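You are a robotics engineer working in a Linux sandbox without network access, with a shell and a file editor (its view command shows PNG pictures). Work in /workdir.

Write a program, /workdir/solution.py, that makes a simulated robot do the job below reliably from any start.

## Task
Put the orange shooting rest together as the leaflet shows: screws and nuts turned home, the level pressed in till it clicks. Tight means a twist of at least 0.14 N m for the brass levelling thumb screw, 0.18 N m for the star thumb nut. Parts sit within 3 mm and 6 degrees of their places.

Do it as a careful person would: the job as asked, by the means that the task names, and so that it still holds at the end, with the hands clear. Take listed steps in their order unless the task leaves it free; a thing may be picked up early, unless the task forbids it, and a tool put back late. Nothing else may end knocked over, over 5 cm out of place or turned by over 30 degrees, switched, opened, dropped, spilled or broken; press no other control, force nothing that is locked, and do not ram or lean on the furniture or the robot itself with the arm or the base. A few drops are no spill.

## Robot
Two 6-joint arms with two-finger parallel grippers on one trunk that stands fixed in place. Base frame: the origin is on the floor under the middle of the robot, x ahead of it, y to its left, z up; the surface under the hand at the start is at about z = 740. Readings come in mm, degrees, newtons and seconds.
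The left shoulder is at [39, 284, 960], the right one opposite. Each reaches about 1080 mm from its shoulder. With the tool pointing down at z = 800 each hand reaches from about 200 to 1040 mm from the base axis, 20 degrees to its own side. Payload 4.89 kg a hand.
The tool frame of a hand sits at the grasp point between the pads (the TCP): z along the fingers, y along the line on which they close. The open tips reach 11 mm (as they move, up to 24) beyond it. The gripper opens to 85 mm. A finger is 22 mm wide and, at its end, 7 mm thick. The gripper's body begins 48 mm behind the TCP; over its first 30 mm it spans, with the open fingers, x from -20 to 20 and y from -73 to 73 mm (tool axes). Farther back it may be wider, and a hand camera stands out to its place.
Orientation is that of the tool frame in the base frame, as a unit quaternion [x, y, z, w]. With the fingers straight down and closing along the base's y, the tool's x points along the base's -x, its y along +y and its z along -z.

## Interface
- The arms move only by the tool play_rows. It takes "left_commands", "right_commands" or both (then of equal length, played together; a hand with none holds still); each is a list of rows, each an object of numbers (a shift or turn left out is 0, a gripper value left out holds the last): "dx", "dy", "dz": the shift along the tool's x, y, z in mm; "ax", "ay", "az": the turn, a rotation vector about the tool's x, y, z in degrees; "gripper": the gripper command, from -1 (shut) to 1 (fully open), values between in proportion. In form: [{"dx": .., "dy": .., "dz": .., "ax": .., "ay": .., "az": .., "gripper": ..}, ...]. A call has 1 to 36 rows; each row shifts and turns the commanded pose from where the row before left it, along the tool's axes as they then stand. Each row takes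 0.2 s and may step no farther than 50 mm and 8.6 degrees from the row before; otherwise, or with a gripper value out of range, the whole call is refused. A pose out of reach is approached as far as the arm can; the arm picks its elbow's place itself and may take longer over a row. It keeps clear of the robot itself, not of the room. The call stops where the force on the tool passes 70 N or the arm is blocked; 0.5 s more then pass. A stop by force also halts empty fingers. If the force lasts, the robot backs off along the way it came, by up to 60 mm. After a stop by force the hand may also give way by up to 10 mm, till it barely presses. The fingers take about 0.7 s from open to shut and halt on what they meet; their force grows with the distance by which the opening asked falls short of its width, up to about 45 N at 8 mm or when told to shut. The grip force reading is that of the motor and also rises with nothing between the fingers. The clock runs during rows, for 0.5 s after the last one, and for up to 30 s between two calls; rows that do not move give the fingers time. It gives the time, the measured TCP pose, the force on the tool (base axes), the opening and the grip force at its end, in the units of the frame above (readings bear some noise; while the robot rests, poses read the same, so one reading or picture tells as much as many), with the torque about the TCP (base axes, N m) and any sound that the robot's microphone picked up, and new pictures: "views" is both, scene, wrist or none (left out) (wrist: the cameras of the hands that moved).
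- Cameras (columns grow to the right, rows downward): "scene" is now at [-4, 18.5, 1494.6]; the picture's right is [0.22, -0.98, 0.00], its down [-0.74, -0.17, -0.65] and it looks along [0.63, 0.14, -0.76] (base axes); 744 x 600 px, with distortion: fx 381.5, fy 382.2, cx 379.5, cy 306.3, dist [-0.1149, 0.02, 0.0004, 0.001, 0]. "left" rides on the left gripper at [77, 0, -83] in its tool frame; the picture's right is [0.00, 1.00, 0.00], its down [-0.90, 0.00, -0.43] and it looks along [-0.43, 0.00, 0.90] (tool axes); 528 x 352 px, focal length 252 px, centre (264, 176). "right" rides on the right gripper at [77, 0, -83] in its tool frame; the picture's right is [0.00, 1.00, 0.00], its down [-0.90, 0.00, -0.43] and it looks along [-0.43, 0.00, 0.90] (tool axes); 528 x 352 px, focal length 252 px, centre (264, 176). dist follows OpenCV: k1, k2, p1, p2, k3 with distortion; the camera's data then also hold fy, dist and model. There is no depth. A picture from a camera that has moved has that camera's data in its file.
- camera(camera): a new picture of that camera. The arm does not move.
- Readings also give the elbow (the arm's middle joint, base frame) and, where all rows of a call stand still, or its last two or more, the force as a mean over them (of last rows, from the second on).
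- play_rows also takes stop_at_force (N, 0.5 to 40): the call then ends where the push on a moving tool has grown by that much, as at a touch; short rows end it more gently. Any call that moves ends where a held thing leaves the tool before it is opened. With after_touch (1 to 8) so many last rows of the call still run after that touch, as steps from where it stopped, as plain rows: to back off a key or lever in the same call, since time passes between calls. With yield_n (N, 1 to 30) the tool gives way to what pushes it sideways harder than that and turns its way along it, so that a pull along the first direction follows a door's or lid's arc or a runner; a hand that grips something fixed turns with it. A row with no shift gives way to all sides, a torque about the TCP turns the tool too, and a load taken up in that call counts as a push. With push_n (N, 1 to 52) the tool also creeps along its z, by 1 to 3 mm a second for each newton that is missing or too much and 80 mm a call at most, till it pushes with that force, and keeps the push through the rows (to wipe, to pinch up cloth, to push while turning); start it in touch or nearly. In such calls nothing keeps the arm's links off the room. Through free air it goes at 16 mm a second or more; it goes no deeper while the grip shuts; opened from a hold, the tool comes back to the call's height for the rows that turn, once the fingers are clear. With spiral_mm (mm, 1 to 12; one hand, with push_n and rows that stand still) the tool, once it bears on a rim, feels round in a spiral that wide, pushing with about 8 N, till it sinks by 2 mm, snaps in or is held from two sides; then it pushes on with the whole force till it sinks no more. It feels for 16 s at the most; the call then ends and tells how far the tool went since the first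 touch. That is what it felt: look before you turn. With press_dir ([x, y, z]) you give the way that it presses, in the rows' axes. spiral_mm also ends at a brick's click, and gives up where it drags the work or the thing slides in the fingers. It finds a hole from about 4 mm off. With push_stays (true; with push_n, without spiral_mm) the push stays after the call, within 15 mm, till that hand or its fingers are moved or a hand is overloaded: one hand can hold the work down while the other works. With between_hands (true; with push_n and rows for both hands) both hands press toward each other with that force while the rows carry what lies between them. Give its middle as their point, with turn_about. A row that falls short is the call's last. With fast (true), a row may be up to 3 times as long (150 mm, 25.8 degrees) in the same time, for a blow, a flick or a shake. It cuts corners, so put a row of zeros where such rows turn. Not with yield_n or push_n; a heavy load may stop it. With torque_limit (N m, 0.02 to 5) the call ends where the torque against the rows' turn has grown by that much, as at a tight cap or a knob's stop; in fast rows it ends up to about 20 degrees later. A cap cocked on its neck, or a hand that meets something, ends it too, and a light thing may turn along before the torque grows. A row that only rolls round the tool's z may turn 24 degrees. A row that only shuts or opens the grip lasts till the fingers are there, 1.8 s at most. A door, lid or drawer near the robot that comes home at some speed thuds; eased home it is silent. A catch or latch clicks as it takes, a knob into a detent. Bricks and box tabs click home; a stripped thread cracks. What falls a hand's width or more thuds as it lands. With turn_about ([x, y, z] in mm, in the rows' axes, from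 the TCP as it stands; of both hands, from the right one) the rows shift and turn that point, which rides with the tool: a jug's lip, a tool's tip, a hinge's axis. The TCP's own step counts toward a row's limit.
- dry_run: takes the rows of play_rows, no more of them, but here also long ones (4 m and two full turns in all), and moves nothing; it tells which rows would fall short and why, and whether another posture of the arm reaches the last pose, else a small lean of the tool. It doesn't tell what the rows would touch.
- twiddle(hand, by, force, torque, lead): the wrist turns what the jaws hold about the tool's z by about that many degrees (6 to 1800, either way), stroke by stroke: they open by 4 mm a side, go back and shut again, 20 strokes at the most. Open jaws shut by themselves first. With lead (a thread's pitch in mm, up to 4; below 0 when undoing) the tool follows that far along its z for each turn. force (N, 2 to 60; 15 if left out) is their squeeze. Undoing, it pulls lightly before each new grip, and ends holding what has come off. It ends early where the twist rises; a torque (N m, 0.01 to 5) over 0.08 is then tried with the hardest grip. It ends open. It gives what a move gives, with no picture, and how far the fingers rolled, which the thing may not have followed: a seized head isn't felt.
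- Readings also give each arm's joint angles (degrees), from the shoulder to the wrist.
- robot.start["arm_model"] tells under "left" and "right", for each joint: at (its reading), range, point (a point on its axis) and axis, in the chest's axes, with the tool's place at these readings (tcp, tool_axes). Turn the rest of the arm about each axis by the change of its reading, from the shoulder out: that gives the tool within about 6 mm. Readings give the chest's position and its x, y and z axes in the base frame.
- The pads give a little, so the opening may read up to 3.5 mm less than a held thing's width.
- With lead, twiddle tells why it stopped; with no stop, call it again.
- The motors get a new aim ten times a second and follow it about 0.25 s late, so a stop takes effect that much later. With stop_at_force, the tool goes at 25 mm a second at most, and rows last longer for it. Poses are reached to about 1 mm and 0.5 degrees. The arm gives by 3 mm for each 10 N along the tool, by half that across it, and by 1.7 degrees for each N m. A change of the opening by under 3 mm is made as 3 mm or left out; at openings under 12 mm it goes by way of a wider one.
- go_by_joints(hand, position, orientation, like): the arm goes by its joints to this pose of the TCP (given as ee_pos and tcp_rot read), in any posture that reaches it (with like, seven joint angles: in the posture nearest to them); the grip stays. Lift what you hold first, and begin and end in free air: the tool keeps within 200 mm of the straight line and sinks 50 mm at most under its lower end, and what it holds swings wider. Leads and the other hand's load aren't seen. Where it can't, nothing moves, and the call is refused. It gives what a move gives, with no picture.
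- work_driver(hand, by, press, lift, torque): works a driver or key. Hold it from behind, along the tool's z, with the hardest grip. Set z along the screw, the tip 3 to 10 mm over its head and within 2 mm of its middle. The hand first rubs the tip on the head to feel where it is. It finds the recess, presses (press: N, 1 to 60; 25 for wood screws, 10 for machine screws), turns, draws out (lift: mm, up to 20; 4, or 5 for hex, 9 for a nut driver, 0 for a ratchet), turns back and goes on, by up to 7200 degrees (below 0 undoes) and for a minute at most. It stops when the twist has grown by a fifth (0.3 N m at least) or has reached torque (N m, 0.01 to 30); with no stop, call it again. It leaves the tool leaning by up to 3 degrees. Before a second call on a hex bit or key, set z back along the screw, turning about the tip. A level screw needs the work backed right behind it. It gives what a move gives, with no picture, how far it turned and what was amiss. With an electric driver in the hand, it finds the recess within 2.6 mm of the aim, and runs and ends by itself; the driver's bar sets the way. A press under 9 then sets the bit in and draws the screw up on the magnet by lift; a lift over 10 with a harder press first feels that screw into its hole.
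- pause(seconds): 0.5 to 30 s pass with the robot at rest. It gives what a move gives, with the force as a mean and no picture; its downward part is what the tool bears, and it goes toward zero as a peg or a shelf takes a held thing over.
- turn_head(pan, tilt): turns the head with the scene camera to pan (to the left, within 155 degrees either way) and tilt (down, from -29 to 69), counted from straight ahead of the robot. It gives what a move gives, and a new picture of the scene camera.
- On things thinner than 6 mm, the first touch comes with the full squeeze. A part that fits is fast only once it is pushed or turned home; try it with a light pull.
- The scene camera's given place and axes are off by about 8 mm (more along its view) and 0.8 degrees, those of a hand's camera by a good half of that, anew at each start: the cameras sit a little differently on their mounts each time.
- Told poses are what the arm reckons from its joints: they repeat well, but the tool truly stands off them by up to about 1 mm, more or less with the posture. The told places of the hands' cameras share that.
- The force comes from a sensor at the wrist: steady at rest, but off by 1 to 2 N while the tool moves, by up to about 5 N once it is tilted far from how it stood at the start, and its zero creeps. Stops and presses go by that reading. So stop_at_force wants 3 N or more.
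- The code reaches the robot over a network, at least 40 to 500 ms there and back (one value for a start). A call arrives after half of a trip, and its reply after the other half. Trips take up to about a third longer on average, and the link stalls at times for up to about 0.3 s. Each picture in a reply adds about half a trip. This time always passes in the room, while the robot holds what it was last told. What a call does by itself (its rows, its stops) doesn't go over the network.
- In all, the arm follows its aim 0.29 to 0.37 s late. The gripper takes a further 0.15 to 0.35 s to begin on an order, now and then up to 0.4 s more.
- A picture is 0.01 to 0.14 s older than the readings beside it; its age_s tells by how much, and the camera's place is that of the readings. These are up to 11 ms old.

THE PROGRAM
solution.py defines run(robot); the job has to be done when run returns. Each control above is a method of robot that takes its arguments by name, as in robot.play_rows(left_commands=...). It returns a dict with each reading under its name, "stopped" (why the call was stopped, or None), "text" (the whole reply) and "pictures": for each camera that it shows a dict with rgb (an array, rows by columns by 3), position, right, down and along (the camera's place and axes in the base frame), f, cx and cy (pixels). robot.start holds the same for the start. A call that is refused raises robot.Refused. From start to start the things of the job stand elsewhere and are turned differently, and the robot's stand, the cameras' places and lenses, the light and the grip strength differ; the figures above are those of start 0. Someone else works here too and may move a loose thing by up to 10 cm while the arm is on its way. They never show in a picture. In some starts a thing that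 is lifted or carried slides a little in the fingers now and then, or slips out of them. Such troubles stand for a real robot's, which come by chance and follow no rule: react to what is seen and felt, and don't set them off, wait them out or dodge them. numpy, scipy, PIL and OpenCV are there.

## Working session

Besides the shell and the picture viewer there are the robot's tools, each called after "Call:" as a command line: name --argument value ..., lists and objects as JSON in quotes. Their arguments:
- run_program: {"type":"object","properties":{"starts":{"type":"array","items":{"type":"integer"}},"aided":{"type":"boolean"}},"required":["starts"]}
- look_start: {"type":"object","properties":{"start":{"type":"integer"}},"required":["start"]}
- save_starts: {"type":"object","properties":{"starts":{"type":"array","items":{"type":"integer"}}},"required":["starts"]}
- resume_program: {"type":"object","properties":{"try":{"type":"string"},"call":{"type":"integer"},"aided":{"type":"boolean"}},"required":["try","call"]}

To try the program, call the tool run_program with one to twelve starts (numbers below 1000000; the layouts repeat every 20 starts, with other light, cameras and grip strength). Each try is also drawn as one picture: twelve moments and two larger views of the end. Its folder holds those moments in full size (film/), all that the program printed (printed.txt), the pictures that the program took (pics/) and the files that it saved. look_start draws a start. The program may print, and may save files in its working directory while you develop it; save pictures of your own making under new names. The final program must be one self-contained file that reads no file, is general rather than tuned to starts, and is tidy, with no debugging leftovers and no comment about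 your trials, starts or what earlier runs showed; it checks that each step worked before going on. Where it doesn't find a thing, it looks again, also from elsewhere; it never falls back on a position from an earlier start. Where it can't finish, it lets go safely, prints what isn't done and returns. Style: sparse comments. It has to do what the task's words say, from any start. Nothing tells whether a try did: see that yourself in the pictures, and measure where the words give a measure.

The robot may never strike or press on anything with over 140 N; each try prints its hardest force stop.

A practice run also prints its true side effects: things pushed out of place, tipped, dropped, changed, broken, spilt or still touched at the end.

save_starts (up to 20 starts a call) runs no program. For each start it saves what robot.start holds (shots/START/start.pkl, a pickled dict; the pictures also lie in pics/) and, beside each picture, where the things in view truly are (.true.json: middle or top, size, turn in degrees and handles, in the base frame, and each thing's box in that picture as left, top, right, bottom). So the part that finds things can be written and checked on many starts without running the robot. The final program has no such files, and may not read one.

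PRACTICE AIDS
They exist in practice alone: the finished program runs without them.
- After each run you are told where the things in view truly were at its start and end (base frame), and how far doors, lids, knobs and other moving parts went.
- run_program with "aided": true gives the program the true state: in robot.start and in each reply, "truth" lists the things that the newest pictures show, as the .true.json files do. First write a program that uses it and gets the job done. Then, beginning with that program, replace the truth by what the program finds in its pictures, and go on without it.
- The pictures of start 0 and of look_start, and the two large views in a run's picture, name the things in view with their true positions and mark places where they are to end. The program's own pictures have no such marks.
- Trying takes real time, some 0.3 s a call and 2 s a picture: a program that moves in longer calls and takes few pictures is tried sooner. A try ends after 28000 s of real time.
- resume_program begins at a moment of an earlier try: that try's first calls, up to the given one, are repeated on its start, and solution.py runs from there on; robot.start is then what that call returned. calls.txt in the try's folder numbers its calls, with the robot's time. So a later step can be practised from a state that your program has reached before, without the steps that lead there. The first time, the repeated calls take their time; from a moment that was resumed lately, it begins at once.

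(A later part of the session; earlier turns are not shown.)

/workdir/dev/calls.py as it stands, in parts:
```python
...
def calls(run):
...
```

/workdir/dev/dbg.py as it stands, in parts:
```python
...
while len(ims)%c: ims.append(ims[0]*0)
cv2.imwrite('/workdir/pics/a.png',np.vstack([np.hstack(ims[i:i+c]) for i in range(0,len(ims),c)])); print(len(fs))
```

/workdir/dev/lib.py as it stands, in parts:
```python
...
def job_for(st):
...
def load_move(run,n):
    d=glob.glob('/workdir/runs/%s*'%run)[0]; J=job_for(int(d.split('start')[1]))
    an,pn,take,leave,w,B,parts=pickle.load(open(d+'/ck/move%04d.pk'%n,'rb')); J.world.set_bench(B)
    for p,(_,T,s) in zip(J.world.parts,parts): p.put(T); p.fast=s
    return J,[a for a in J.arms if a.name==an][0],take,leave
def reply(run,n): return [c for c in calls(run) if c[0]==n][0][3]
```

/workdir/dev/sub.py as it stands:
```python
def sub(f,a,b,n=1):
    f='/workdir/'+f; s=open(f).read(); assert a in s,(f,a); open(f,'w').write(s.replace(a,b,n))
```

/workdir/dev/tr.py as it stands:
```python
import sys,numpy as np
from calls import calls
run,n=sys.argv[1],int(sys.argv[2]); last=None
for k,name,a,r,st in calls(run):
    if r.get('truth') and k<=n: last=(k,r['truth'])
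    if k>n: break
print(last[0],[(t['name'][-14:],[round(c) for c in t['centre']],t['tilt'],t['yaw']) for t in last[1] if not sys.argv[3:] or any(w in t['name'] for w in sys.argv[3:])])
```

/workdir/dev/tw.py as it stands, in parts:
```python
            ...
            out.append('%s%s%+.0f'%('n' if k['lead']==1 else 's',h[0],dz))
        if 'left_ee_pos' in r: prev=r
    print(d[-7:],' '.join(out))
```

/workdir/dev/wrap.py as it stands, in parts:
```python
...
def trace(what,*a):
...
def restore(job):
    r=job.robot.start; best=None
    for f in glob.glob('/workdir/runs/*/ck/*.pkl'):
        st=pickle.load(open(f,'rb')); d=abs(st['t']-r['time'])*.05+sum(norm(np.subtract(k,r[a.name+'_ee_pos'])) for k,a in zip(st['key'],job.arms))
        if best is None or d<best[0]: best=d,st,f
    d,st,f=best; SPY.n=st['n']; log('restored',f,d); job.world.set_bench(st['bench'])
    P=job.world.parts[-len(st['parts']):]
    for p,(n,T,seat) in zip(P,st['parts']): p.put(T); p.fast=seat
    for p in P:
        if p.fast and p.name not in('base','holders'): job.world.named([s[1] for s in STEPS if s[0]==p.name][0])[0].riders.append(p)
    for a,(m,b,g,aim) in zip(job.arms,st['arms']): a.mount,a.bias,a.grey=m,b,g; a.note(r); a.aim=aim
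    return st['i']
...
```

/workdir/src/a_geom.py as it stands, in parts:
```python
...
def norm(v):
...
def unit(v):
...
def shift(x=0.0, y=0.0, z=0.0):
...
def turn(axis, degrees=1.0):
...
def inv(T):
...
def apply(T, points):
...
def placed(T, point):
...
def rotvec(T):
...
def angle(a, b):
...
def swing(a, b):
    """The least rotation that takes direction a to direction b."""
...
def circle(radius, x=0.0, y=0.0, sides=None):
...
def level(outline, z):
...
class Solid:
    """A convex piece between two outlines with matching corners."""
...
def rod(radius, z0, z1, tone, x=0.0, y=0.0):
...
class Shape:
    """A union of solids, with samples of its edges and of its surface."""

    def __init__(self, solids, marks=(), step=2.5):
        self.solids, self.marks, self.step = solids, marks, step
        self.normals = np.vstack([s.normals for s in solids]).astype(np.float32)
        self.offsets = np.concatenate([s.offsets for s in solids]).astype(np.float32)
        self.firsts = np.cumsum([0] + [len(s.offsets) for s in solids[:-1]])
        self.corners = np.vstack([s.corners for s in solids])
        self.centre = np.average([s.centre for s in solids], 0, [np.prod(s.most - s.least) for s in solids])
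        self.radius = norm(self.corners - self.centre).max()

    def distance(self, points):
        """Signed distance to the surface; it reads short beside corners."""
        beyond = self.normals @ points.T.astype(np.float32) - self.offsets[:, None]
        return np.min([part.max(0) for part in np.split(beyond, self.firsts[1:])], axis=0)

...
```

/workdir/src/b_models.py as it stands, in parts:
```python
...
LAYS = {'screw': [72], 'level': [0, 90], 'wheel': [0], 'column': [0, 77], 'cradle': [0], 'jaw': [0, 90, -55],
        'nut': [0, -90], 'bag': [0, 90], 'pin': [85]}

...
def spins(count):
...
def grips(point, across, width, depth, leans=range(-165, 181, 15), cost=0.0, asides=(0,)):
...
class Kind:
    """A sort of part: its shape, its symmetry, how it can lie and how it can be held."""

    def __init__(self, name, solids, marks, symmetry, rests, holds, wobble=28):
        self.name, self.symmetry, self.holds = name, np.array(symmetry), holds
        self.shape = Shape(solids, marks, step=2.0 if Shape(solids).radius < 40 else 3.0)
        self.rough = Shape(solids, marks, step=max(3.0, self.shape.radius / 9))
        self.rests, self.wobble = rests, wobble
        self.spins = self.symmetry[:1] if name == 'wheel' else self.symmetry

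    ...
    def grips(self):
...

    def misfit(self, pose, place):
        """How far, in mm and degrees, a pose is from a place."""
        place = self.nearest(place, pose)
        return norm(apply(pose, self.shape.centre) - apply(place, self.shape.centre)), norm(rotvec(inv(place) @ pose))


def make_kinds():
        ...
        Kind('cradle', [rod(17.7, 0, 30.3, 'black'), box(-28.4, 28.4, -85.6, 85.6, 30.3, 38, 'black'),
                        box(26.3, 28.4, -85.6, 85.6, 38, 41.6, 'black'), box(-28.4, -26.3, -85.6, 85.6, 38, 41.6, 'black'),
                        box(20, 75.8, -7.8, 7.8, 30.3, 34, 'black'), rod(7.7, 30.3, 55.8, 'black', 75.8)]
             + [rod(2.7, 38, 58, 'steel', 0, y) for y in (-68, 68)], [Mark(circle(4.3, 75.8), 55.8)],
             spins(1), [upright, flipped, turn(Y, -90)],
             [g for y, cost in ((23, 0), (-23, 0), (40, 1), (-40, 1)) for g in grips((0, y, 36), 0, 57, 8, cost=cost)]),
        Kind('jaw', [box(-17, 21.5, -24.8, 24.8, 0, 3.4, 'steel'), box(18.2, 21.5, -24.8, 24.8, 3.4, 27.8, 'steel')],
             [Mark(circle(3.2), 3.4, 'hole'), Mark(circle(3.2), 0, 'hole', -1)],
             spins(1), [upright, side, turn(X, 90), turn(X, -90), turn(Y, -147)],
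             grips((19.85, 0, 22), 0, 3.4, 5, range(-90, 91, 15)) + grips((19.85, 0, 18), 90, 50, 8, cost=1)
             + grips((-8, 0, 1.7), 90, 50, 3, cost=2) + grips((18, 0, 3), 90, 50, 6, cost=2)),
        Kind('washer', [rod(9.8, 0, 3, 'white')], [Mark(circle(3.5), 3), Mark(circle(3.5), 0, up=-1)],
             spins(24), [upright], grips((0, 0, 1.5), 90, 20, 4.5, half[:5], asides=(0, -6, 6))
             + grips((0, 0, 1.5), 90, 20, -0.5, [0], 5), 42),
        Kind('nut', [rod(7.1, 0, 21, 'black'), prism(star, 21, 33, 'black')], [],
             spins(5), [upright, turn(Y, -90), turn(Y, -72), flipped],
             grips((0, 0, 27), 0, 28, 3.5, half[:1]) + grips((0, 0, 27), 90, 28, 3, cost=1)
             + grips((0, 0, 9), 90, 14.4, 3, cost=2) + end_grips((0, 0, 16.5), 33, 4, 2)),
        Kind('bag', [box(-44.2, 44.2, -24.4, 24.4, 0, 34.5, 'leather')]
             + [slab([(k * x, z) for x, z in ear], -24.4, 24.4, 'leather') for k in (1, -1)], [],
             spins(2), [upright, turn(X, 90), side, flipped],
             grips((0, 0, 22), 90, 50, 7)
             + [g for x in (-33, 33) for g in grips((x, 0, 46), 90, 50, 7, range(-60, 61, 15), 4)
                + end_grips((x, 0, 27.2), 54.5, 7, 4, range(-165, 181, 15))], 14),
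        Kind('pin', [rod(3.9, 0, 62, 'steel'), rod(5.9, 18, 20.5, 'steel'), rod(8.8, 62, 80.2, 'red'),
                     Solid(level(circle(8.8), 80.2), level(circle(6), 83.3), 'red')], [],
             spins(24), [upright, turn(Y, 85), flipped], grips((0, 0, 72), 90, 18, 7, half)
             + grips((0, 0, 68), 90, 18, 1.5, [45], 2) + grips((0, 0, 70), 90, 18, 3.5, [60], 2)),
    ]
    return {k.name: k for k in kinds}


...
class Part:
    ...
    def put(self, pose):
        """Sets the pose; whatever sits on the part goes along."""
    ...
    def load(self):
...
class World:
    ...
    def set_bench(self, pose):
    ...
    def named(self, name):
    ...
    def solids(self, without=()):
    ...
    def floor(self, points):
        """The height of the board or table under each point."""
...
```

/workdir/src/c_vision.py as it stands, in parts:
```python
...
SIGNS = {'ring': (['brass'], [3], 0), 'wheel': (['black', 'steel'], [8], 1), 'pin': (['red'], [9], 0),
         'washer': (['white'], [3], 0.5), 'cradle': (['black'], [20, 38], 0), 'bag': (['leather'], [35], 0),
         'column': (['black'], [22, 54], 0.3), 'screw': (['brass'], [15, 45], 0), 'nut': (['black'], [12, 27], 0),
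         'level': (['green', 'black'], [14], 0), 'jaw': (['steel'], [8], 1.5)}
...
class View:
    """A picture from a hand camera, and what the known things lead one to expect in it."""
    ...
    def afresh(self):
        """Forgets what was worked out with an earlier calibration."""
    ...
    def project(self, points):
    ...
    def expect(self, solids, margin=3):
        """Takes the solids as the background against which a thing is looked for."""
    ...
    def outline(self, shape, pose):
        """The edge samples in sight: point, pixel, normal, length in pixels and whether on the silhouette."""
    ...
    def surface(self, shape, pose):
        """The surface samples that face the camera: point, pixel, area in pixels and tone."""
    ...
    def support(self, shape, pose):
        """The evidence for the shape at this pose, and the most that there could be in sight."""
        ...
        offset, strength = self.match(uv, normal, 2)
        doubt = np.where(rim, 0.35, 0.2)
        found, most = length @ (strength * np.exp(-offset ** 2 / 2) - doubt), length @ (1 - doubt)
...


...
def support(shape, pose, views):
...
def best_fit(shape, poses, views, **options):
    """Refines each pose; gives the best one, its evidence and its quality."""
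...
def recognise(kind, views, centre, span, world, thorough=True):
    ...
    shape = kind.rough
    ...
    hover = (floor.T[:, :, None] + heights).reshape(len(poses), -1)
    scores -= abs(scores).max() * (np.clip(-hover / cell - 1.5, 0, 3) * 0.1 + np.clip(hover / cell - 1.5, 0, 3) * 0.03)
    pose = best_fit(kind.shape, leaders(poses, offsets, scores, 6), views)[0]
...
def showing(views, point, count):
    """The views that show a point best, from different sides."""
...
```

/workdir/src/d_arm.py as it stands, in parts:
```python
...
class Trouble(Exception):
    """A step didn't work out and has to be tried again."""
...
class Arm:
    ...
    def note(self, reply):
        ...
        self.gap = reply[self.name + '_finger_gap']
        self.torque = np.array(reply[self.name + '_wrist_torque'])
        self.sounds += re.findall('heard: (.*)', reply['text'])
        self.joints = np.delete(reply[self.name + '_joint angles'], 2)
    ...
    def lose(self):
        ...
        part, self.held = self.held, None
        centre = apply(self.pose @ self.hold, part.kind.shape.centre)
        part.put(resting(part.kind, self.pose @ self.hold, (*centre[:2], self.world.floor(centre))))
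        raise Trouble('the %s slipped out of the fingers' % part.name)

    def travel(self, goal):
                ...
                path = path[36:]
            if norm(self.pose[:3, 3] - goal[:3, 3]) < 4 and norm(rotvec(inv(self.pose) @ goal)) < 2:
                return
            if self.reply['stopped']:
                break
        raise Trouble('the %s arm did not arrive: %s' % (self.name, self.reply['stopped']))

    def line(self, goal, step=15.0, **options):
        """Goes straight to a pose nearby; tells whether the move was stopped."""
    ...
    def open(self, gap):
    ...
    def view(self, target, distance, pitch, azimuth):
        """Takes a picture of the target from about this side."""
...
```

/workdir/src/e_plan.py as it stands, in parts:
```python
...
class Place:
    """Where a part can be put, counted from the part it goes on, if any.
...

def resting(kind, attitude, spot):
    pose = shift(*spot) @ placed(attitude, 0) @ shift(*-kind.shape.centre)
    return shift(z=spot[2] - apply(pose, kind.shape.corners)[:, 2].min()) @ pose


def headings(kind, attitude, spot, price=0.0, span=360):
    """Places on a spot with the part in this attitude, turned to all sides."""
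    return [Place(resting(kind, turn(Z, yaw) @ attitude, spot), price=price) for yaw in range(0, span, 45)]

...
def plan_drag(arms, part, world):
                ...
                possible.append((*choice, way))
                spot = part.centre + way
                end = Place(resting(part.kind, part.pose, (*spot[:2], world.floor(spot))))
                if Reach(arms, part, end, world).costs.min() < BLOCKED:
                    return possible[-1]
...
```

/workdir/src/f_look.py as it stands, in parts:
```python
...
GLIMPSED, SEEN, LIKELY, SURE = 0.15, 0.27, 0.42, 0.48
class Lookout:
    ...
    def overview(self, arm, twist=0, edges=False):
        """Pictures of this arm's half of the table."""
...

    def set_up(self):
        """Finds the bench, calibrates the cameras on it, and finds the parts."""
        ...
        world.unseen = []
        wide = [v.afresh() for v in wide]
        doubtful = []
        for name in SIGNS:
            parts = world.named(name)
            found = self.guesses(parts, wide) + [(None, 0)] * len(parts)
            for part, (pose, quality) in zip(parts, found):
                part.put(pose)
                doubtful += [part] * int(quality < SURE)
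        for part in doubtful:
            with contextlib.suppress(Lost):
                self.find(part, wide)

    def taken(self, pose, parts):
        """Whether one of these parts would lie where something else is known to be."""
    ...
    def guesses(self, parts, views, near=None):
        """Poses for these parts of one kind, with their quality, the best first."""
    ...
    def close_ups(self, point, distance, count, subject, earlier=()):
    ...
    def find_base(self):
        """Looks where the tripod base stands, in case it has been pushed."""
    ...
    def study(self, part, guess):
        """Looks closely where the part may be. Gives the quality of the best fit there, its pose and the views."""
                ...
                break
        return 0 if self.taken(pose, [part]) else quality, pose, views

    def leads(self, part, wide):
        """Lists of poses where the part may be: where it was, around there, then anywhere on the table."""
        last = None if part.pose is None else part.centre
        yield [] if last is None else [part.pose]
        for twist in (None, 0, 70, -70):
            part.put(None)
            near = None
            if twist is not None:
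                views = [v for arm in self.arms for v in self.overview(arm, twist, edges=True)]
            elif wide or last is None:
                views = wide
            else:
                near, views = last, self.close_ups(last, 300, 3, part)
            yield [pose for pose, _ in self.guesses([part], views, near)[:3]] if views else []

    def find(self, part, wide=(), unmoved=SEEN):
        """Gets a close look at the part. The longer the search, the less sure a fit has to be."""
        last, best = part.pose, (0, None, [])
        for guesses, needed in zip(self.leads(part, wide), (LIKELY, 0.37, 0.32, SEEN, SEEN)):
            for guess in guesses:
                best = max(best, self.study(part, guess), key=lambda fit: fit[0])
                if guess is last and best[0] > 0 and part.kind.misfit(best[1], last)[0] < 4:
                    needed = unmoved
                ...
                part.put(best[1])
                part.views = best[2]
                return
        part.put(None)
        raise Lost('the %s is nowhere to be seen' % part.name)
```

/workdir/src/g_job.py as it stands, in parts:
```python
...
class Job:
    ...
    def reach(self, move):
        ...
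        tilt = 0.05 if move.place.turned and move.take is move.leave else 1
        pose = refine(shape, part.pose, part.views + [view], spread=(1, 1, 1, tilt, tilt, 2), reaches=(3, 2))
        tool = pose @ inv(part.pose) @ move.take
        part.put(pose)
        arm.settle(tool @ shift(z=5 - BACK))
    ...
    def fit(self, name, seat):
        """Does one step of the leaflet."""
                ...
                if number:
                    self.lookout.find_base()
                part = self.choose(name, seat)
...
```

```bash
cd /workdir/dev && cat > off.py <<'EOF'
from lib import *
import json,functools
from PIL import Image
@functools.cache
def allcalls(run): return {c[0]:c for c in calls(run)}
def state_at(run,n):
    d=glob.glob('/workdir/runs/%s*'%run)[0]; J=job_for(int(d.split('start')[1]))
    ck=max(int(f[-8:-4]) for f in glob.glob(d+'/ck/*.pkl') if int(f[-8:-4])<=n); st=pickle.load(open(d+'/ck/%04d.pkl'%ck,'rb'))
    J.world.set_bench(st['bench']); parts=st['parts']
    mv=[int(f[-7:-3]) for f in glob.glob(d+'/ck/move*.pk') if ck<=int(f[-7:-3])<=n]
    if mv: parts=pickle.load(open(d+'/ck/move%04d.pk'%max(mv),'rb'))[-1]
    for p,(_,T,s) in zip(J.world.parts,parts): p.put(T); p.fast=s
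    for a,(m,b,g,aim) in zip(J.arms,st['arms']): a.mount,a.bias,a.grey=m,b,g
    return J
def view_at(J,run,n):
    d=glob.glob('/workdir/runs/%s*'%run)[0]; C=allcalls(run); cam=C[n][2]['camera']; arm=[a for a in J.arms if a.name==cam][0]
    k=n
    while 'left_ee_pos' not in C[k][3] or C[k][1]=='camera': k-=1
    arm.note(C[k][3]); f=d+'/pics/%03d_%s'%(n,cam); p=json.load(open(f+'.json')); p['rgb']=np.array(Image.open(f+'.png').convert('RGB'))
    return View(p,arm)
def views_before(J,run,n,count):
    C=allcalls(run); return [view_at(J,run,k) for k in [k for k in range(n-30,n+1) if k in C and C[k][1]=='camera'][-count:]]
def truth(run,n,word):
    C=allcalls(run); k=n
    while k>0:
        t=[t for t in C[k][3].get('truth') or [] if word in t['name']]
        if t: return t
        k-=1
def overlay(v,items,centre,k=3,box=(400,300)):
    im=cv2.resize((255*np.clip(v.image[:,:,::-1],0,1)**1.5).astype(np.uint8),None,fx=k,fy=k,interpolation=cv2.INTER_CUBIC)
    for (sh,T),col in zip(items,((0,255,0),(255,0,255))):
        P,uv=v.outline(sh,T)[:2]
        for p in (uv+.5)*k-.5:
            if 0<p[0]<im.shape[1] and 0<p[1]<im.shape[0]: cv2.circle(im,(int(round(p[0])),int(round(p[1]))),1,col,-1)
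    c=np.clip(v.project(np.array(centre,float))[0]*k,0,v.size*k-1)
    return np.ascontiguousarray(cv2.getRectSubPix(im,box,tuple(map(float,c)))[::-1,::-1])
def sheet(ims,c=4,f='/workdir/pics/a.png'):
    ims=list(ims)
    while len(ims)%c: ims.append(ims[0]*0)
    cv2.imwrite(f,np.vstack([np.hstack(ims[i:i+c]) for i in range(0,len(ims),c)]))
EOF
cat > r1.py <<'EOF'
from off import *
ims=[]
for run,n in (('024_start44',1329),('024_start56',1525),('024_start43',5354)):
    J=state_at(run,n); W=J.world; pin=W.named('pin')[0]; k=pin.kind
    V=[v.expect(W.solids([pin])) for v in views_before(J,run,n,2)]
    t=truth(run,n,'stop pin')[0]; print(t)
    c=np.array(t['centre'],float)
    P=[resting(k,turn(Z,y)@turn(Y,86.5),(0,0,W.floor(c))) for y in range(0,360,3)]
    P=[shift(*(c-apply(T,(0,0,41.6)))[:2])@T for T in P]
    T,e,q=max(((T,*support(k.shape,T,V)) for T in P),key=lambda f:f[1]); print(e,q)
    T,e,q=best_fit(k.shape,[T],V,spread=(3,3,.1,.1,.1,3)); print(e,q,apply(T,(0,0,41.6))-c)
    for v in V: ims+=[overlay(v,[],c),overlay(v,[(k.shape,T)],c)]
sheet(ims)
EOF
python r1.py
```

```text
Traceback (most recent call last):
  File "/workdir/dev/r1.py", line 5, in <module>
    V=[v.expect(W.solids([pin])) for v in views_before(J,run,n,2)]
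                                          ~~~~~~~~~~~~^^^^^^^^^^^
  File "/workdir/dev/off.py", line 22, in views_before
    C=allcalls(run); return [view_at(J,run,k) for k in [k for k in range(n-30,n+1) if k in C and C[k][1]=='camera'][-count:]]
                             ~~~~~~~^^^^^^^^^
  File "/workdir/dev/off.py", line 19, in view_at
    arm.note(C[k][3]); f=d+'/pics/%03d_%s'%(n,cam); p=json.load(open(f+'.json')); p['rgb']=np.array(Image.open(f+'.png').convert('RGB'))
                                                                ~~~~^^^^^^^^^^^
FileNotFoundError: [Errno 2] No such file or directory: '/workdir/runs/024_start44/pics/1327_left.json'
```

View /workdir/pics/a.png

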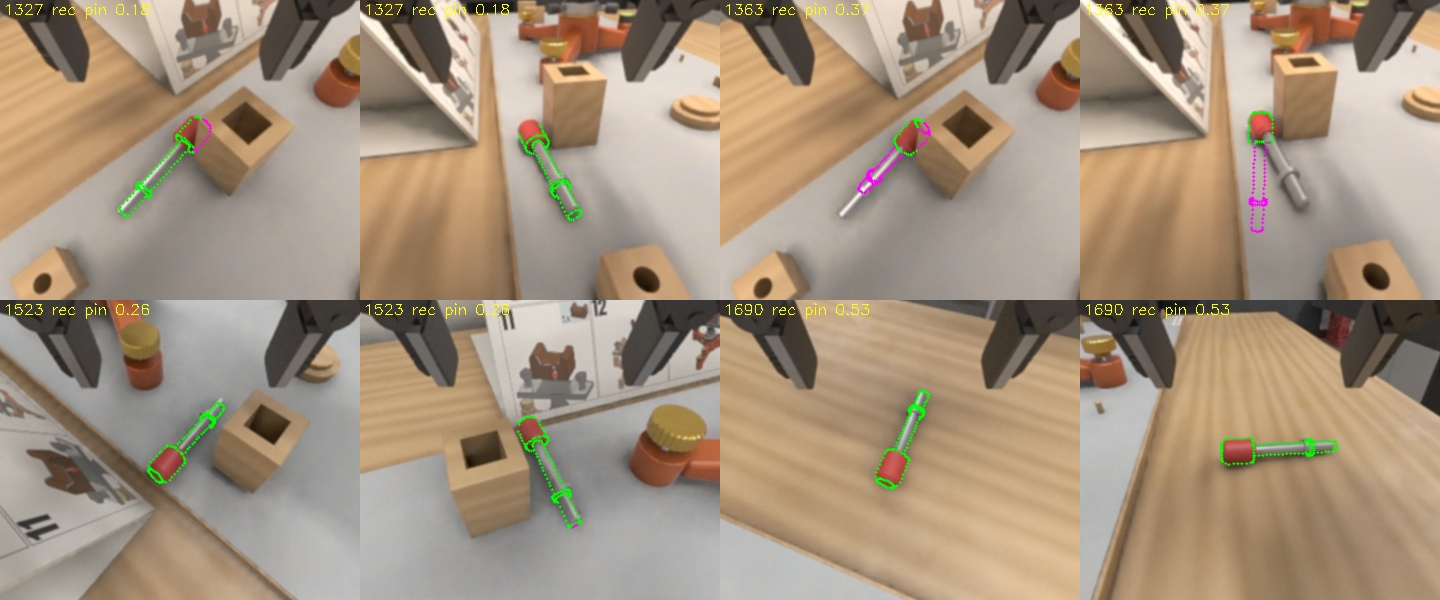

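```bash
cd /workdir && for r in runs/024_*; do echo $r $(ls $r/pics/*.png | wc -l) $(ls $r/pics/*.png | sed 's/.*\///; s/_.*//' | sort -n | tail -3 | tr '\n' ' ') $(grep -c camera $r/calls.txt); done; ls runs/024_start44/pics/*.png | sed 's/.*\///; s/_.*//' | sort -n | tr '\n' ' ' | cut -c1-1500; grep -n camera runs/024_start44/calls.txt | awk -F'[: ]' '$2>1315 && $2<1335'
```

```text
runs/024_start41 1289 4453 4455 4457 1286
runs/024_start43 1506 5680 5682 5684 1503
runs/024_start44 462 1615 1618 1620 459
runs/024_start47 1078 3199 3201 3203 1075
runs/024_start52 465 1558 1567 1569 462
runs/024_start56 611 1982 1984 1986 608
000 000 000 004 006 009 011 014 016 019 021 024 026 029 031 036 038 041 043 046 048 051 053 056 058 062 065 069 082 085 087 090 092 096 112 114 117 119 122 124 126 128 131 133 137 148 158 161 165 178 187 189 193 211 213 216 218 221 233 245 247 250 269 271 275 277 281 289 296 298 301 314 326 328 331 347 349 351 353 356 368 379 381 383 385 388 399 401 403 405 407 410 423 432 434 436 438 441 457 459 461 463 465 467 469 471 473 475 477 479 481 483 485 489 491 493 495 497 499 501 503 505 509 521 529 531 533 535 538 551 553 555 557 559 561 563 565 568 570 573 584 591 593 597 610 621 623 625 627 630 643 645 647 649 651 653 655 658 660 662 664 666 669 671 673 675 677 679 681 684 686 688 690 692 694 696 698 701 703 706 708 710 712 714 716 718 721 723 725 727 729 731 733 736 738 740 744 746 748 751 753 755 757 759 761 763 766 768 770 772 774 776 778 780 782 784 787 799 810 812 814 816 818 821 831 841 843 845 847 850 862 864 866 868 870 872 874 877 891 893 895 897 899 903 918 920 922 924 926 928 930 932 935 937 941 952 959 961 964 967 969 971 973 975 979 989 998 1000 1002 1005 1007 1009 1011 1014 1024 1033 1046 1049 1059 1061 1063 1065 1068 1079 1081 1083 1085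 1087 1090 1104 1106 1108 1110 1112 1114 1116 1119 1121 1123 1126 1135 1142 1144 1147 1160 1169 1171 1173 1175 1178 1191 1193 1195 1197 1199 1201 1203 1205 1207 1209 1211 1214 1225 1235 1237 1240 1242 1245 1255 1276 1278 1280 1283 1285 1288 1299 1323 1325 1327 1329 1332 1343 1355 1358 1361 1363 1366 1378 1380 1382 1384 1386 1388 13
1317:1317 3999.4 s camera
1319:1319 4002.6 s camera
1321:1321 4006.2 s camera
1323:1323 4011.4 s camera
1325:1325 4015.7 s camera
1327:1327 4019.3 s camera
1329:1329 4023.2 s camera
1331:1331 4029.6 s camera
1333:1333 4032.7 s camera
```

```bash
cd /workdir/dev && python - <<'EOF'
from sub import sub
sub('dev/off.py',"f=d+'/pics/%03d_%s'%(n,cam)","f=sorted((g for g in glob.glob(d+'/pics/*.png') if '/000_' not in g),key=lambda g:int(g.split('/')[-1].split('_')[0]))[sum(c[1]=='camera' for j,c in C.items() if j<n)][:-4]")
EOF
python r1.py
```

```text
{'name': 'red tipped stop pin', 'centre': [926.0, 229.0, 760.0], 'size': [18.0, 18.0, 83.0], 'yaw': -152.0, 'tilt': 87, 'foot_top_z': [747.0, 773.0]}
63.17464884930075 0.09973208506432796
150.44343325832835 0.24021587653731555 [ 1.16 -1.14  0.01]
{'name': 'red tipped stop pin', 'centre': [861.0, 300.0, 760.0], 'size': [18.0, 18.0, 83.0], 'yaw': -90.0, 'tilt': 87, 'foot_top_z': [745.0, 775.0]}
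41.236039005246525 0.06576853272264434
89.49932720150082 0.14456044744428173 [ 1.4  -0.52  0.12]
{'name': 'red tipped stop pin', 'centre': [777.0, 225.0, 760.0], 'size': [18.0, 18.0, 83.0], 'yaw': -36.0, 'tilt': 87, 'foot_top_z': [746.0, 773.0]}
197.51471629353819 0.3093881616416481
207.90525249153592 0.3248219065592482 [ 0.03 -0.16  0.46]
```

View /workdir/pics/a.png

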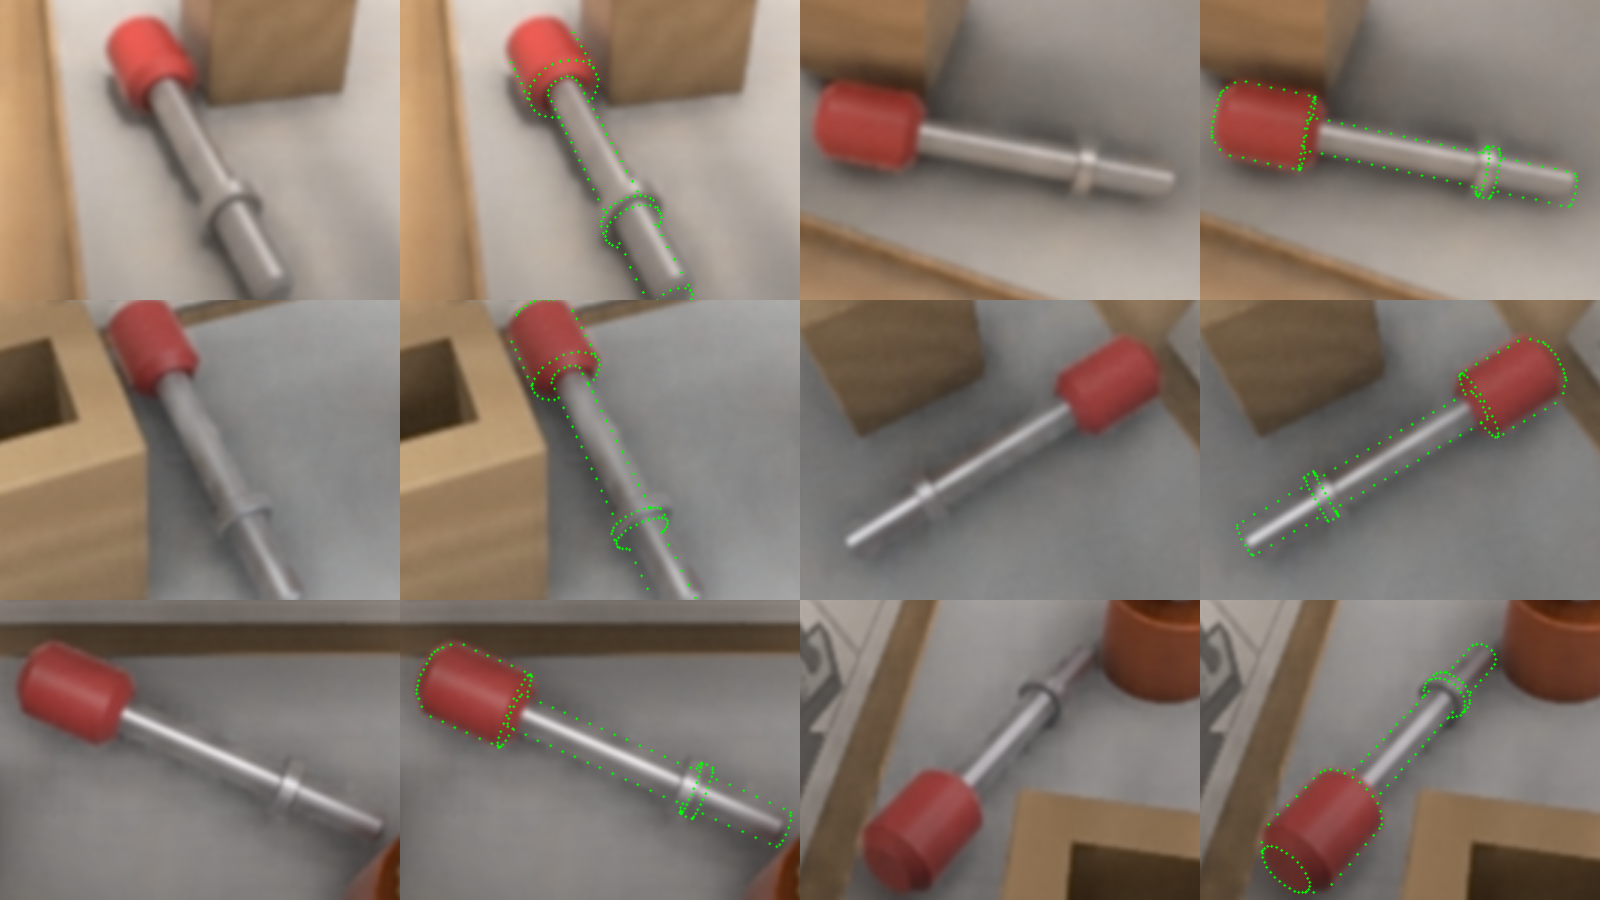

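```bash
cd /workdir && for d in runs/01[5-9]_* runs/02[0-3]_*; do grep -h "TROUBLE.*slipped" $d/log.txt | while read n t rest; do prev=$(awk -v n=$n '$1<=n' $d/log.txt | grep -E "MOVE|still|guide|height" | tail -1 | cut -d' ' -f1,3); nxt=$(awk -v n=$n '$1>n' $d/log.txt | grep -E "MOVE" | head -1 | sed -E 's/ +/ /g; s/.*from (.*) to .*/\1/'); echo "$(basename $d) $n $(echo $rest | cut -d' ' -f3) after [$prev] -> $nxt"; done; done 2>/dev/null; grep -h "true d" runs/024_*/log.txt | grep study | sed -E 's/.*study (\w+) .* tilt ([0-9]+)\/.*/\1 \2/' | sort | uniq -c | awk '$1>=3 && $3>3 {printf "%s:%s(%s) ",$2,$3,$1}'
```

```text
018_start6 423 nut after [403 height] -> 
020_start0 403 jaw after [392 MOVE] -> [-222.7 -170.5 -11.7] tilt 1 yaw 165
020_start0 493 washer after [483 MOVE] -> 
020_start10 532 nut after [529 height] -> [ -3. -67.7 135.1] tilt 1 yaw 88
020_start14 327 ring after [326 height] -> 
020_start17 521 nut after [517 still] -> [-281.4 -31.8 -4.8] tilt 69 yaw -125
020_start4 155 screw after [144 MOVE] -> [-199.2 437.6 -8.2] tilt 71 yaw 83
021_start1 480 jaw after [469 MOVE] -> [-168.5 -278. 0.2] tilt 1 yaw -164
021_start2 379 jaw after [363 MOVE] -> [-189.3 -263.2 -2.1] tilt 24 yaw -174
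023_start24 153 screw after [144 MOVE] -> 
023_start33 108 column after [104 guide] -> [ 63.3 108.3 9.4] tilt 0 yaw -0
023_start36 575 nut after [563 MOVE] -> [-230.1 200.6 -12.5] tilt 2 yaw 160
bag:90(43) column:77(3) cradle:53(12) cradle:7(3) cradle:70(17) jaw:146(3) jaw:90(13) level:180(8) level:90(6) nut:71(23) nut:72(4) nut:90(54) pin:107(9) pin:81(16) pin:87(59) pin:99(8) ring:180(3) screw:180(9) screw:72(40) screw:90(15) washer:14(3) washer:180(87) washer:90(92) wheel:34(3) 
```

```bash
cd /workdir && grep -H "study washer" runs/024_*/log.txt | grep "tilt 90/" | awk -F: '!s[$1]++' | cut -c1-220; grep -h "DROP washer" runs/024_start43/log.txt runs/024_start47/log.txt; cd dev; python tr.py 024_start43 2000 washer cradle; python tr.py 024_start47 1700 washer cradle; python - <<'EOF'
from off import *
for r,n in (('024_start43',2000),('024_start47',1700)):
    J=state_at(r,n)
    for t in truth(r,n,'washer'): print(r,apply(inv(J.world.bench),t['centre']),t['tilt'])
    for t in truth(r,n,'leaflet') or []: print(t,apply(inv(J.world.bench),t['centre']))
EOF
```

```text
runs/024_start43/log.txt:1086 2621   study washer kept -116 -0.35 [ 18.3  -6.  127.4] tilt 16 yaw 168 | anew 20 0.15 [20.7  5.7 79.8] tilt 42 yaw -96 true d[ 6.3 -2.7 -5.2] tilt 90/16 yaw -12
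runs/024_start47/log.txt:1457 3440   study washer kept -69 -0.35 [ -19.8 -141.8    1.1] tilt 0 yaw 0 | anew -35 -0.23 [ -15.6 -148.7   25.9] tilt 43 yaw 5 true d[139.8 257.4  -6.1] tilt 90/0 yaw 20
957 2360 DROP washer [ 18.6  -5.5 208.9] tilt 1 yaw 75
983 2416 DROP washer [ -73.5 -386.   157. ] tilt 2 yaw 1
1266 2929 DROP washer [-148.  -390.6  244.4] tilt 1 yaw -0
1290 2981 DROP washer [-106.1 -277.3  267.9] tilt 0 yaw -26
2000 [('ack bag cradle', [702, 71, 869], 0, -91.0), ('e nylon washer', [680, -331, 753], 180, 73.0), ('e nylon washer', [686, 67, 887], 90, -12.0)]
1700 [('ack bag cradle', [802, 20, 869], 0, -90.0), ('e nylon washer', [615, -379, 761], 90, 20.0), ('e nylon washer', [477, 21, 749], 90, -46.0)]
024_start43 [   5.92 -401.26    0.06] 180
024_start43 [ 11.56  -3.27 134.1 ] 90
024_start47 [-159.31 -399.36    8.69] 90
024_start47 [-297.71    0.5    -3.29] 90
```

```bash
cd /workdir/dev && cp -r ../src /tmp/src_before_review && python - <<'EOF'
from sub import sub
# models
sub('src/b_models.py',"""        Kind('pin', [rod(3.9, 0, 62, 'steel'), rod(5.9, 18, 20.5, 'steel'), rod(8.8, 62, 80.2, 'red'),
                     Solid(level(circle(8.8), 80.2), level(circle(6), 83.3), 'red')], [],
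             spins(24), [upright, turn(Y, 85), flipped],""","""        Kind('pin', [rod(3.9, 0, 59, 'steel'), rod(5.9, 18, 20.5, 'steel'), rod(8.8, 62, 80.2, 'red')]
             + [Solid(level(circle(8.8), z0), level(circle(6), z1), 'red') for z0, z1 in ((62, 59), (80.2, 83.3))], [],
             spins(24), [upright, turn(Y, 87), flipped],""")
sub('src/b_models.py',"'pin': [85]}","'pin': [87]}")
sub('src/b_models.py',"spins(24), [upright], grips((0, 0, 1.5), 90, 20, 4.5","spins(24), [upright, side], grips((0, 0, 1.5), 90, 20, 4.5")
EOF
python r1.py; cat > r2.py <<'EOF'
from off import *
# head profile from many close views of the lying pin
data=[]
for run,n in (('024_start44',1329),('024_start44',1365),('024_start56',1525),('024_start56',1690),('024_start43',5354),('024_start43',5330)):
    J=state_at(run,n); W=J.world; pin=W.named('pin')[0]; k=pin.kind
    V=[v.expect(W.solids([pin])) for v in views_before(J,run,n,2)]
    c=np.array(truth(run,n,'stop pin')[0]['centre'],float)
    P=[resting(k,turn(Z,y)@turn(Y,87),(0,0,W.floor(c))) for y in range(0,360,3)]
    P=[shift(*(c-apply(T,(0,0,41.6)))[:2])@T for T in P]
    T,e,q=max(((T,*support(k.shape,T,V)) for T in P),key=lambda f:f[1]); data.append((V,T))
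for lo,a,b,hi,r,tip in ((59,62,80.2,83.3,6,0),(58,61,80.2,83.3,6,0),(60,63,80.2,83.3,6,0),(59,62,80.2,83.3,7,0),(59,62,80.2,83.3,5,0),(59,61.5,80.7,83.3,6.3,0),(59,62,80.2,83.3,6,1.5),(61.9,62,80.2,83.3,6,0)):
    sh=Shape([rod(3.9,tip,lo,'steel'),rod(5.9,18,20.5,'steel'),rod(8.8,a,b,'red')]+[Solid(level(circle(8.8),z0),level(circle(r),z1),'red') for z0,z1 in ((a,lo),(b,hi))],step=3)
    F=[best_fit(sh,[T],V,spread=(3,3,.1,.1,.1,3))[1:] for V,T in data]; print(lo,a,b,hi,r,tip,np.array(F).T[1],np.array(F).T[0].sum())
EOF
python r2.py
```

```text
{'name': 'red tipped stop pin', 'centre': [926.0, 229.0, 760.0], 'size': [18.0, 18.0, 83.0], 'yaw': -152.0, 'tilt': 87, 'foot_top_z': [747.0, 773.0]}
71.42247354923079 0.1165208639387199
166.5301013703773 0.2737217738124381 [ 1.1  -1.27  0.  ]
{'name': 'red tipped stop pin', 'centre': [861.0, 300.0, 760.0], 'size': [18.0, 18.0, 83.0], 'yaw': -90.0, 'tilt': 87, 'foot_top_z': [745.0, 775.0]}
47.80144568300594 0.07848826397830601
130.75532236414438 0.21701383514010605 [ 1.44 -0.88  0.15]
{'name': 'red tipped stop pin', 'centre': [777.0, 225.0, 760.0], 'size': [18.0, 18.0, 83.0], 'yaw': -36.0, 'tilt': 87, 'foot_top_z': [746.0, 773.0]}
214.8055203476523 0.3408354771184893
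227.3121500238869 0.3602287980257552 [0.17 0.07 0.45]
59 62 80.2 83.3 6 0 [0.27 0.28 0.21 0.53 0.35 0.43] 1295.7368992259471
58 61 80.2 83.3 6 0 [0.27 0.25 0.16 0.5  0.33 0.39] 1191.0127383238853
60 63 80.2 83.3 6 0 [0.28 0.29 0.18 0.54 0.35 0.43] 1294.2050977151628
59 62 80.2 83.3 7 0 [0.27 0.28 0.15 0.48 0.32 0.39] 1213.9338740808462Traceback (most recent call last):
  File "/workdir/dev/r2.py", line 12, in <module>
    sh=Shape([rod(3.9,tip,lo,'steel'),rod(5.9,18,20.5,'steel'),rod(8.8,a,b,'red')]+[Solid(level(circle(8.8),z0),level(circle(r),z1),'red') for z0,z1 in ((a,lo),(b,hi))],step=3)
                                                                                    ~~~~~^^^^^^^^^^^^^^^^^^^^^^^^^^^^^^^^^^^^^^^^^^^^^^^^^
  File "<string>", line 107, in __init__
ValueError: operands could not be broadcast together with shapes (16,3) (28,3) 
```

```bash
cd /workdir/dev && python - <<'EOF'
from sub import sub
sub('src/a_geom.py','''    """A union of solids, with samples of its edges and of its surface."""

    def __init__(self, solids, marks=(), step=2.5):
        self.solids, self.marks, self.step = solids, marks, step
''','''    """A union of solids, with samples of its edges and of its surface.

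    `contrast` tells how plainly its edges show in pictures.
    """

    def __init__(self, solids, marks=(), step=2.5, contrast=1.0):
        self.solids, self.marks, self.step, self.contrast = solids, marks, step, contrast
''')
sub('src/c_vision.py',"doubt = np.where(rim, 0.35, 0.2)","doubt = np.where(rim, 0.35, 0.2) * shape.contrast")
sub('src/b_models.py',"symmetry, rests, holds, wobble=28):","symmetry, rests, holds, wobble=28, contrast=1.0):")
sub('src/b_models.py',"self.shape = Shape(solids, marks, step=2.0 if Shape(solids).radius < 40 else 3.0)","self.shape = Shape(solids, marks, 2.0 if Shape(solids).radius < 40 else 3.0, contrast)")
sub('src/b_models.py',"grips((0, 0, 70), 90, 18, 3.5, [60], 2)),","grips((0, 0, 70), 90, 18, 3.5, [60], 2), contrast=0.35),")
sub('src/c_vision.py',"np.clip(-hover / cell - 1.5, 0, 3) * 0.1 +","np.clip(-hover / cell - 1.5, 0, 8) * 0.1 +")
# resting / landed live with the world
sub('src/e_plan.py','''def resting(kind, attitude, spot):
    pose = shift(*spot) @ placed(attitude, 0) @ shift(*-kind.shape.centre)
    return shift(z=spot[2] - apply(pose, kind.shape.corners)[:, 2].min()) @ pose


''','')
sub('src/b_models.py','''    def misfit(self, pose, place):''','''    def resting(self, attitude, spot):
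        """The pose in which the part, in this attitude, touches a level surface with its centre over the spot."""
        pose = shift(*spot) @ placed(attitude, 0) @ shift(*-self.shape.centre)
        return shift(z=spot[2] - apply(pose, self.shape.corners)[:, 2].min()) @ pose

    def misfit(self, pose, place):''')
sub('src/e_plan.py',"Place(resting(kind, turn(Z, yaw) @ attitude, spot), price=price)","Place(kind.resting(turn(Z, yaw) @ attitude, spot), price=price)")
sub('src/e_plan.py','''                spot = part.centre + way
                end = Place(resting(part.kind, part.pose, (*spot[:2], world.floor(spot))))
''','''                end = Place(world.lowered(part.kind, shift(*way) @ part.pose))
''')
sub('src/d_arm.py','''        centre = apply(self.pose @ self.hold, part.kind.shape.centre)
        part.put(resting(part.kind, self.pose @ self.hold, (*centre[:2], self.world.floor(centre))))
''','''        part.put(self.world.lowered(part.kind, self.pose @ self.hold))
''')
open('/workdir/src/b_models.py','a').write('''
    def lowered(self, kind, pose):
        """The pose taken straight down onto the board or table."""
        centre = apply(pose, kind.shape.centre)
        return kind.resting(pose, (*centre[:2], self.floor(centre)))

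    def settled(self, kind, pose):
        """The pose made to lie flat where a toppled part nearly does, since shadows and glints tilt a fit."""
        ups = [(rest @ spin)[2, :3] for rest in kind.rests[1:] for spin in kind.symmetry]
        if ups and np.ptp(self.floor(apply(pose, kind.shape.corners))) < 1:
            up = min(ups, key=lambda u: angle(u, pose[2, :3]))
            flat = self.lowered(kind, pose @ shift(*kind.shape.centre) @ swing(up, pose[2, :3]) @ shift(*-kind.shape.centre))
            distance, turned = kind.misfit(pose, flat)
            if distance < 4 and turned < 9:
                return flat
        return pose
''')
sub('src/b_models.py',"[upright, turn(Y, -90), turn(Y, -72), flipped]","[upright, turn(Y, -90), turn(Y, -71), flipped]")
sub('src/b_models.py',"turn(Y, -147)]","turn(Y, -146)]")
sub('src/f_look.py',"        return 0 if self.taken(pose, [part]) else quality, pose, views","        return 0 if self.taken(pose, [part]) else quality, self.world.settled(kind, pose), views")
sub('src/g_job.py',"""reaches=(3, 2))
        tool = pose""","""reaches=(3, 2))
        pose = self.world.settled(part.kind, pose)
        tool = pose""")
# survey
sub('src/f_look.py','''        wide = [v.afresh() for v in wide]
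        doubtful = []
        for name in SIGNS:
            parts = world.named(name)
            found = self.guesses(parts, wide) + [(None, 0)] * len(parts)
            for part, (pose, quality) in zip(parts, found):
                part.put(pose)
                doubtful += [part] * int(quality < SURE)
        for part in doubtful:
            with contextlib.suppress(Lost):
                self.find(part, wide)
''','''        self.survey([v.afresh() for v in wide])

    def review(self):
        """Looks where the base and the loose parts have got to after a mishap."""
        self.find_base()
        self.survey([v for arm in self.arms for v in self.overview(arm, edges=True)])

    def stayed(self, part, wide):
        """Whether pictures from afar show the part where it is believed to be."""
        if part.pose is None:
            return False
        solids = self.world.solids([part])
        views = showing([view.expect(solids) for view in wide], part.centre, 3)
        return bool(views) and best_fit(part.kind.shape, [part.pose], views, spread=(2, 2, 1, 1, 1, 2))[2] > SEEN

    def survey(self, wide):
        """Finds the loose parts in pictures from afar, and looks closely for those that aren't plain to see."""
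        missing = {p: p.pose for p in self.world.parts if not p.fast and not self.stayed(p, wide)}
        trace('missing', *[p.name for p in missing])
        for part in missing:
            part.put(None)
        doubtful = []
        for name in SIGNS:
            parts = [part for part in missing if part.name == name]
            found = self.guesses(parts, wide) + [(None, 0)] * len(parts) if parts else []
            for part, (pose, quality) in zip(parts, found):
                part.put(pose if quality > SEEN or missing[part] is None else missing[part])
                doubtful += [part] * int(quality < SURE)
        for part in doubtful:
            with contextlib.suppress(Lost):
                self.find(part, wide, last=missing[part])
''')
EOF
```

```text
(no output)
```

```bash
cd /workdir/dev && python - <<'EOF'
from sub import sub
sub('src/f_look.py',"part.put(pose if quality > SEEN or missing[part] is None else missing[part])","part.put(pose if quality > LIKELY or missing[part] is None else missing[part])")
sub('src/f_look.py',"self.find(part, wide, last=missing[part])","self.find(part, wide)")
sub('src/f_look.py','''        for twist in (None, 0, 70, -70):
            part.put(None)
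            near = None
            if twist is not None:
                views = [v for arm in self.arms for v in self.overview(arm, twist, edges=True)]
            elif wide or last is None:
                views = wide
            else:
                near, views = last, self.close_ups(last, 300, 3, part)
            yield [pose for pose, _ in self.guesses([part], views, near)[:3]] if views else []
''','''        yield self.likeliest(part, wide)
        yield [] if last is None else self.likeliest(part, self.close_ups(last, 300, 3, part), last)
        for twist in (0, 70, -70):
            yield self.likeliest(part, self.overviews(twist))
''')
sub('src/f_look.py','''    def leads(self, part, wide):
        """Lists of poses where the part may be: where it was, around there, then anywhere on the table."""
''','''    def likeliest(self, part, views, near=None):
        return [pose for pose, _ in self.guesses([part], views, near)[:3]] if views else []

    def leads(self, part, wide):
        """Lists of poses where the part may be: where it was, in the wide views, around where it was, anywhere."""
''')
sub('src/f_look.py',"""        for guesses, needed in zip(self.leads(part, wide), (LIKELY, 0.37, 0.32, SEEN, SEEN)):
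            for guess in guesses:
                best = max(best, self.study(part, guess), key=lambda fit: fit[0])
""","""        for guesses, needed in zip(self.leads(part, wide), (LIKELY, LIKELY, 0.37, 0.32, SEEN, SEEN)):
            for guess in guesses:
                best = max(best, self.study(part, guess), key=lambda fit: fit[0])
""")
sub('src/f_look.py',"""                part.views = best[2]
                return
        part.put(None)
        raise""","""                part.views = best[2]
                return
            part.put(None)
        raise""")
sub('src/f_look.py',"        self.survey([v for arm in self.arms for v in self.overview(arm, edges=True)])","        self.survey(self.overviews())")
sub('src/f_look.py','''    def set_up(self):''','''    def overviews(self, twist=0):
        return [view for arm in self.arms for view in self.overview(arm, twist, edges=True)]

    def set_up(self):''')
sub('src/g_job.py',"self.lookout.find_base()","self.lookout.review()")
# travel: don't go on against something
sub('src/d_arm.py',"""        self.torque = np.array(reply[self.name + '_wrist_torque'])
""","""        self.force, self.torque = np.array(reply[self.name + '_wrist_force']), np.array(reply[self.name + '_wrist_torque'])
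""")
sub('src/d_arm.py',"""            if norm(self.pose[:3, 3] - goal[:3, 3]) < 4 and norm(rotvec(inv(self.pose) @ goal)) < 2:
                return
            if self.reply['stopped']:
                break
        raise Trouble('the %s arm did not arrive: %s' % (self.name, self.reply['stopped']))
""","""            if self.reply['stopped'] or norm(self.force) > 20:
                self.line(shift(*unit(self.force) * 10 + 15 * Z) @ self.pose, 8)
                raise Bumped('the %s arm met something on its way' % self.name)
            if norm(self.pose[:3, 3] - goal[:3, 3]) < 4 and norm(rotvec(inv(self.pose) @ goal)) < 2:
                return
        raise Trouble('the %s arm did not arrive' % self.name)
""")
EOF
cd /workdir; python - <<'EOF'
import sys; sys.path.insert(0,'dev')
from calls import *
import collections
for d in sorted(glob.glob('runs/023_*'))+sorted(glob.glob('runs/021_*')):
    F=[];st=collections.Counter()
    for n,name,k,r,s in calls(d.split('/')[-1]):
        if name=='play_rows' and len(k)==1:
            h=list(k)[0].split('_')[0]; rows=k[h+'_commands']
            L=sum(np.linalg.norm([x.get(a,0) for a in('dx','dy','dz')]) for x in rows)
            if L>60: F.append((round(float(np.linalg.norm(r[h+'_wrist_force'])),1),n))
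            if r['stopped']: st[r['stopped'][:70]]+=1
    print(d,sorted(F)[-3:],dict(st))
EOF
```

```text
runs/023_start24 [(2.1, 239), (2.4, 50), (2.5, 112)] {}
runs/023_start31 [(2.5, 115), (2.9, 360), (2.9, 619)] {}
runs/023_start32 [(1.7, 117), (1.9, 391), (2.6, 404)] {}
runs/023_start33 [(2.8, 200), (3.6, 361), (3.9, 360)] {}
runs/023_start35 [(3.2, 353), (3.7, 103), (3.8, 614)] {}
runs/023_start36 [(3.3, 642), (3.5, 66), (4.2, 67)] {'stopped in row 10 (left hand): the held thing left the tool; the comma': 1}
runs/023_start38 [(2.9, 182), (3.4, 420), (3.8, 172)] {}
runs/023_start39 [(3.5, 581), (3.6, 54), (3.6, 67)] {}
runs/021_start0 [(4.6, 551), (5.2, 383), (5.2, 384)] {}
runs/021_start1 [(2.8, 332), (2.8, 608), (3.3, 353)] {}
runs/021_start10 [(2.9, 192), (3.0, 191), (3.0, 362)] {}
runs/021_start14 [(2.8, 332), (2.8, 608), (3.3, 353)] {}
runs/021_start2 [(2.8, 383), (2.8, 429), (3.0, 342)] {'stopped in row 12 (left hand): the held thing left the tool; the comma': 1}
runs/021_start3 [(3.1, 136), (3.1, 137), (3.3, 204)] {}
runs/021_start6 [(2.9, 415), (3.1, 116), (6.5, 65)] {}
runs/021_start8 [(2.9, 113), (3.0, 103), (4.0, 167)] {}
```

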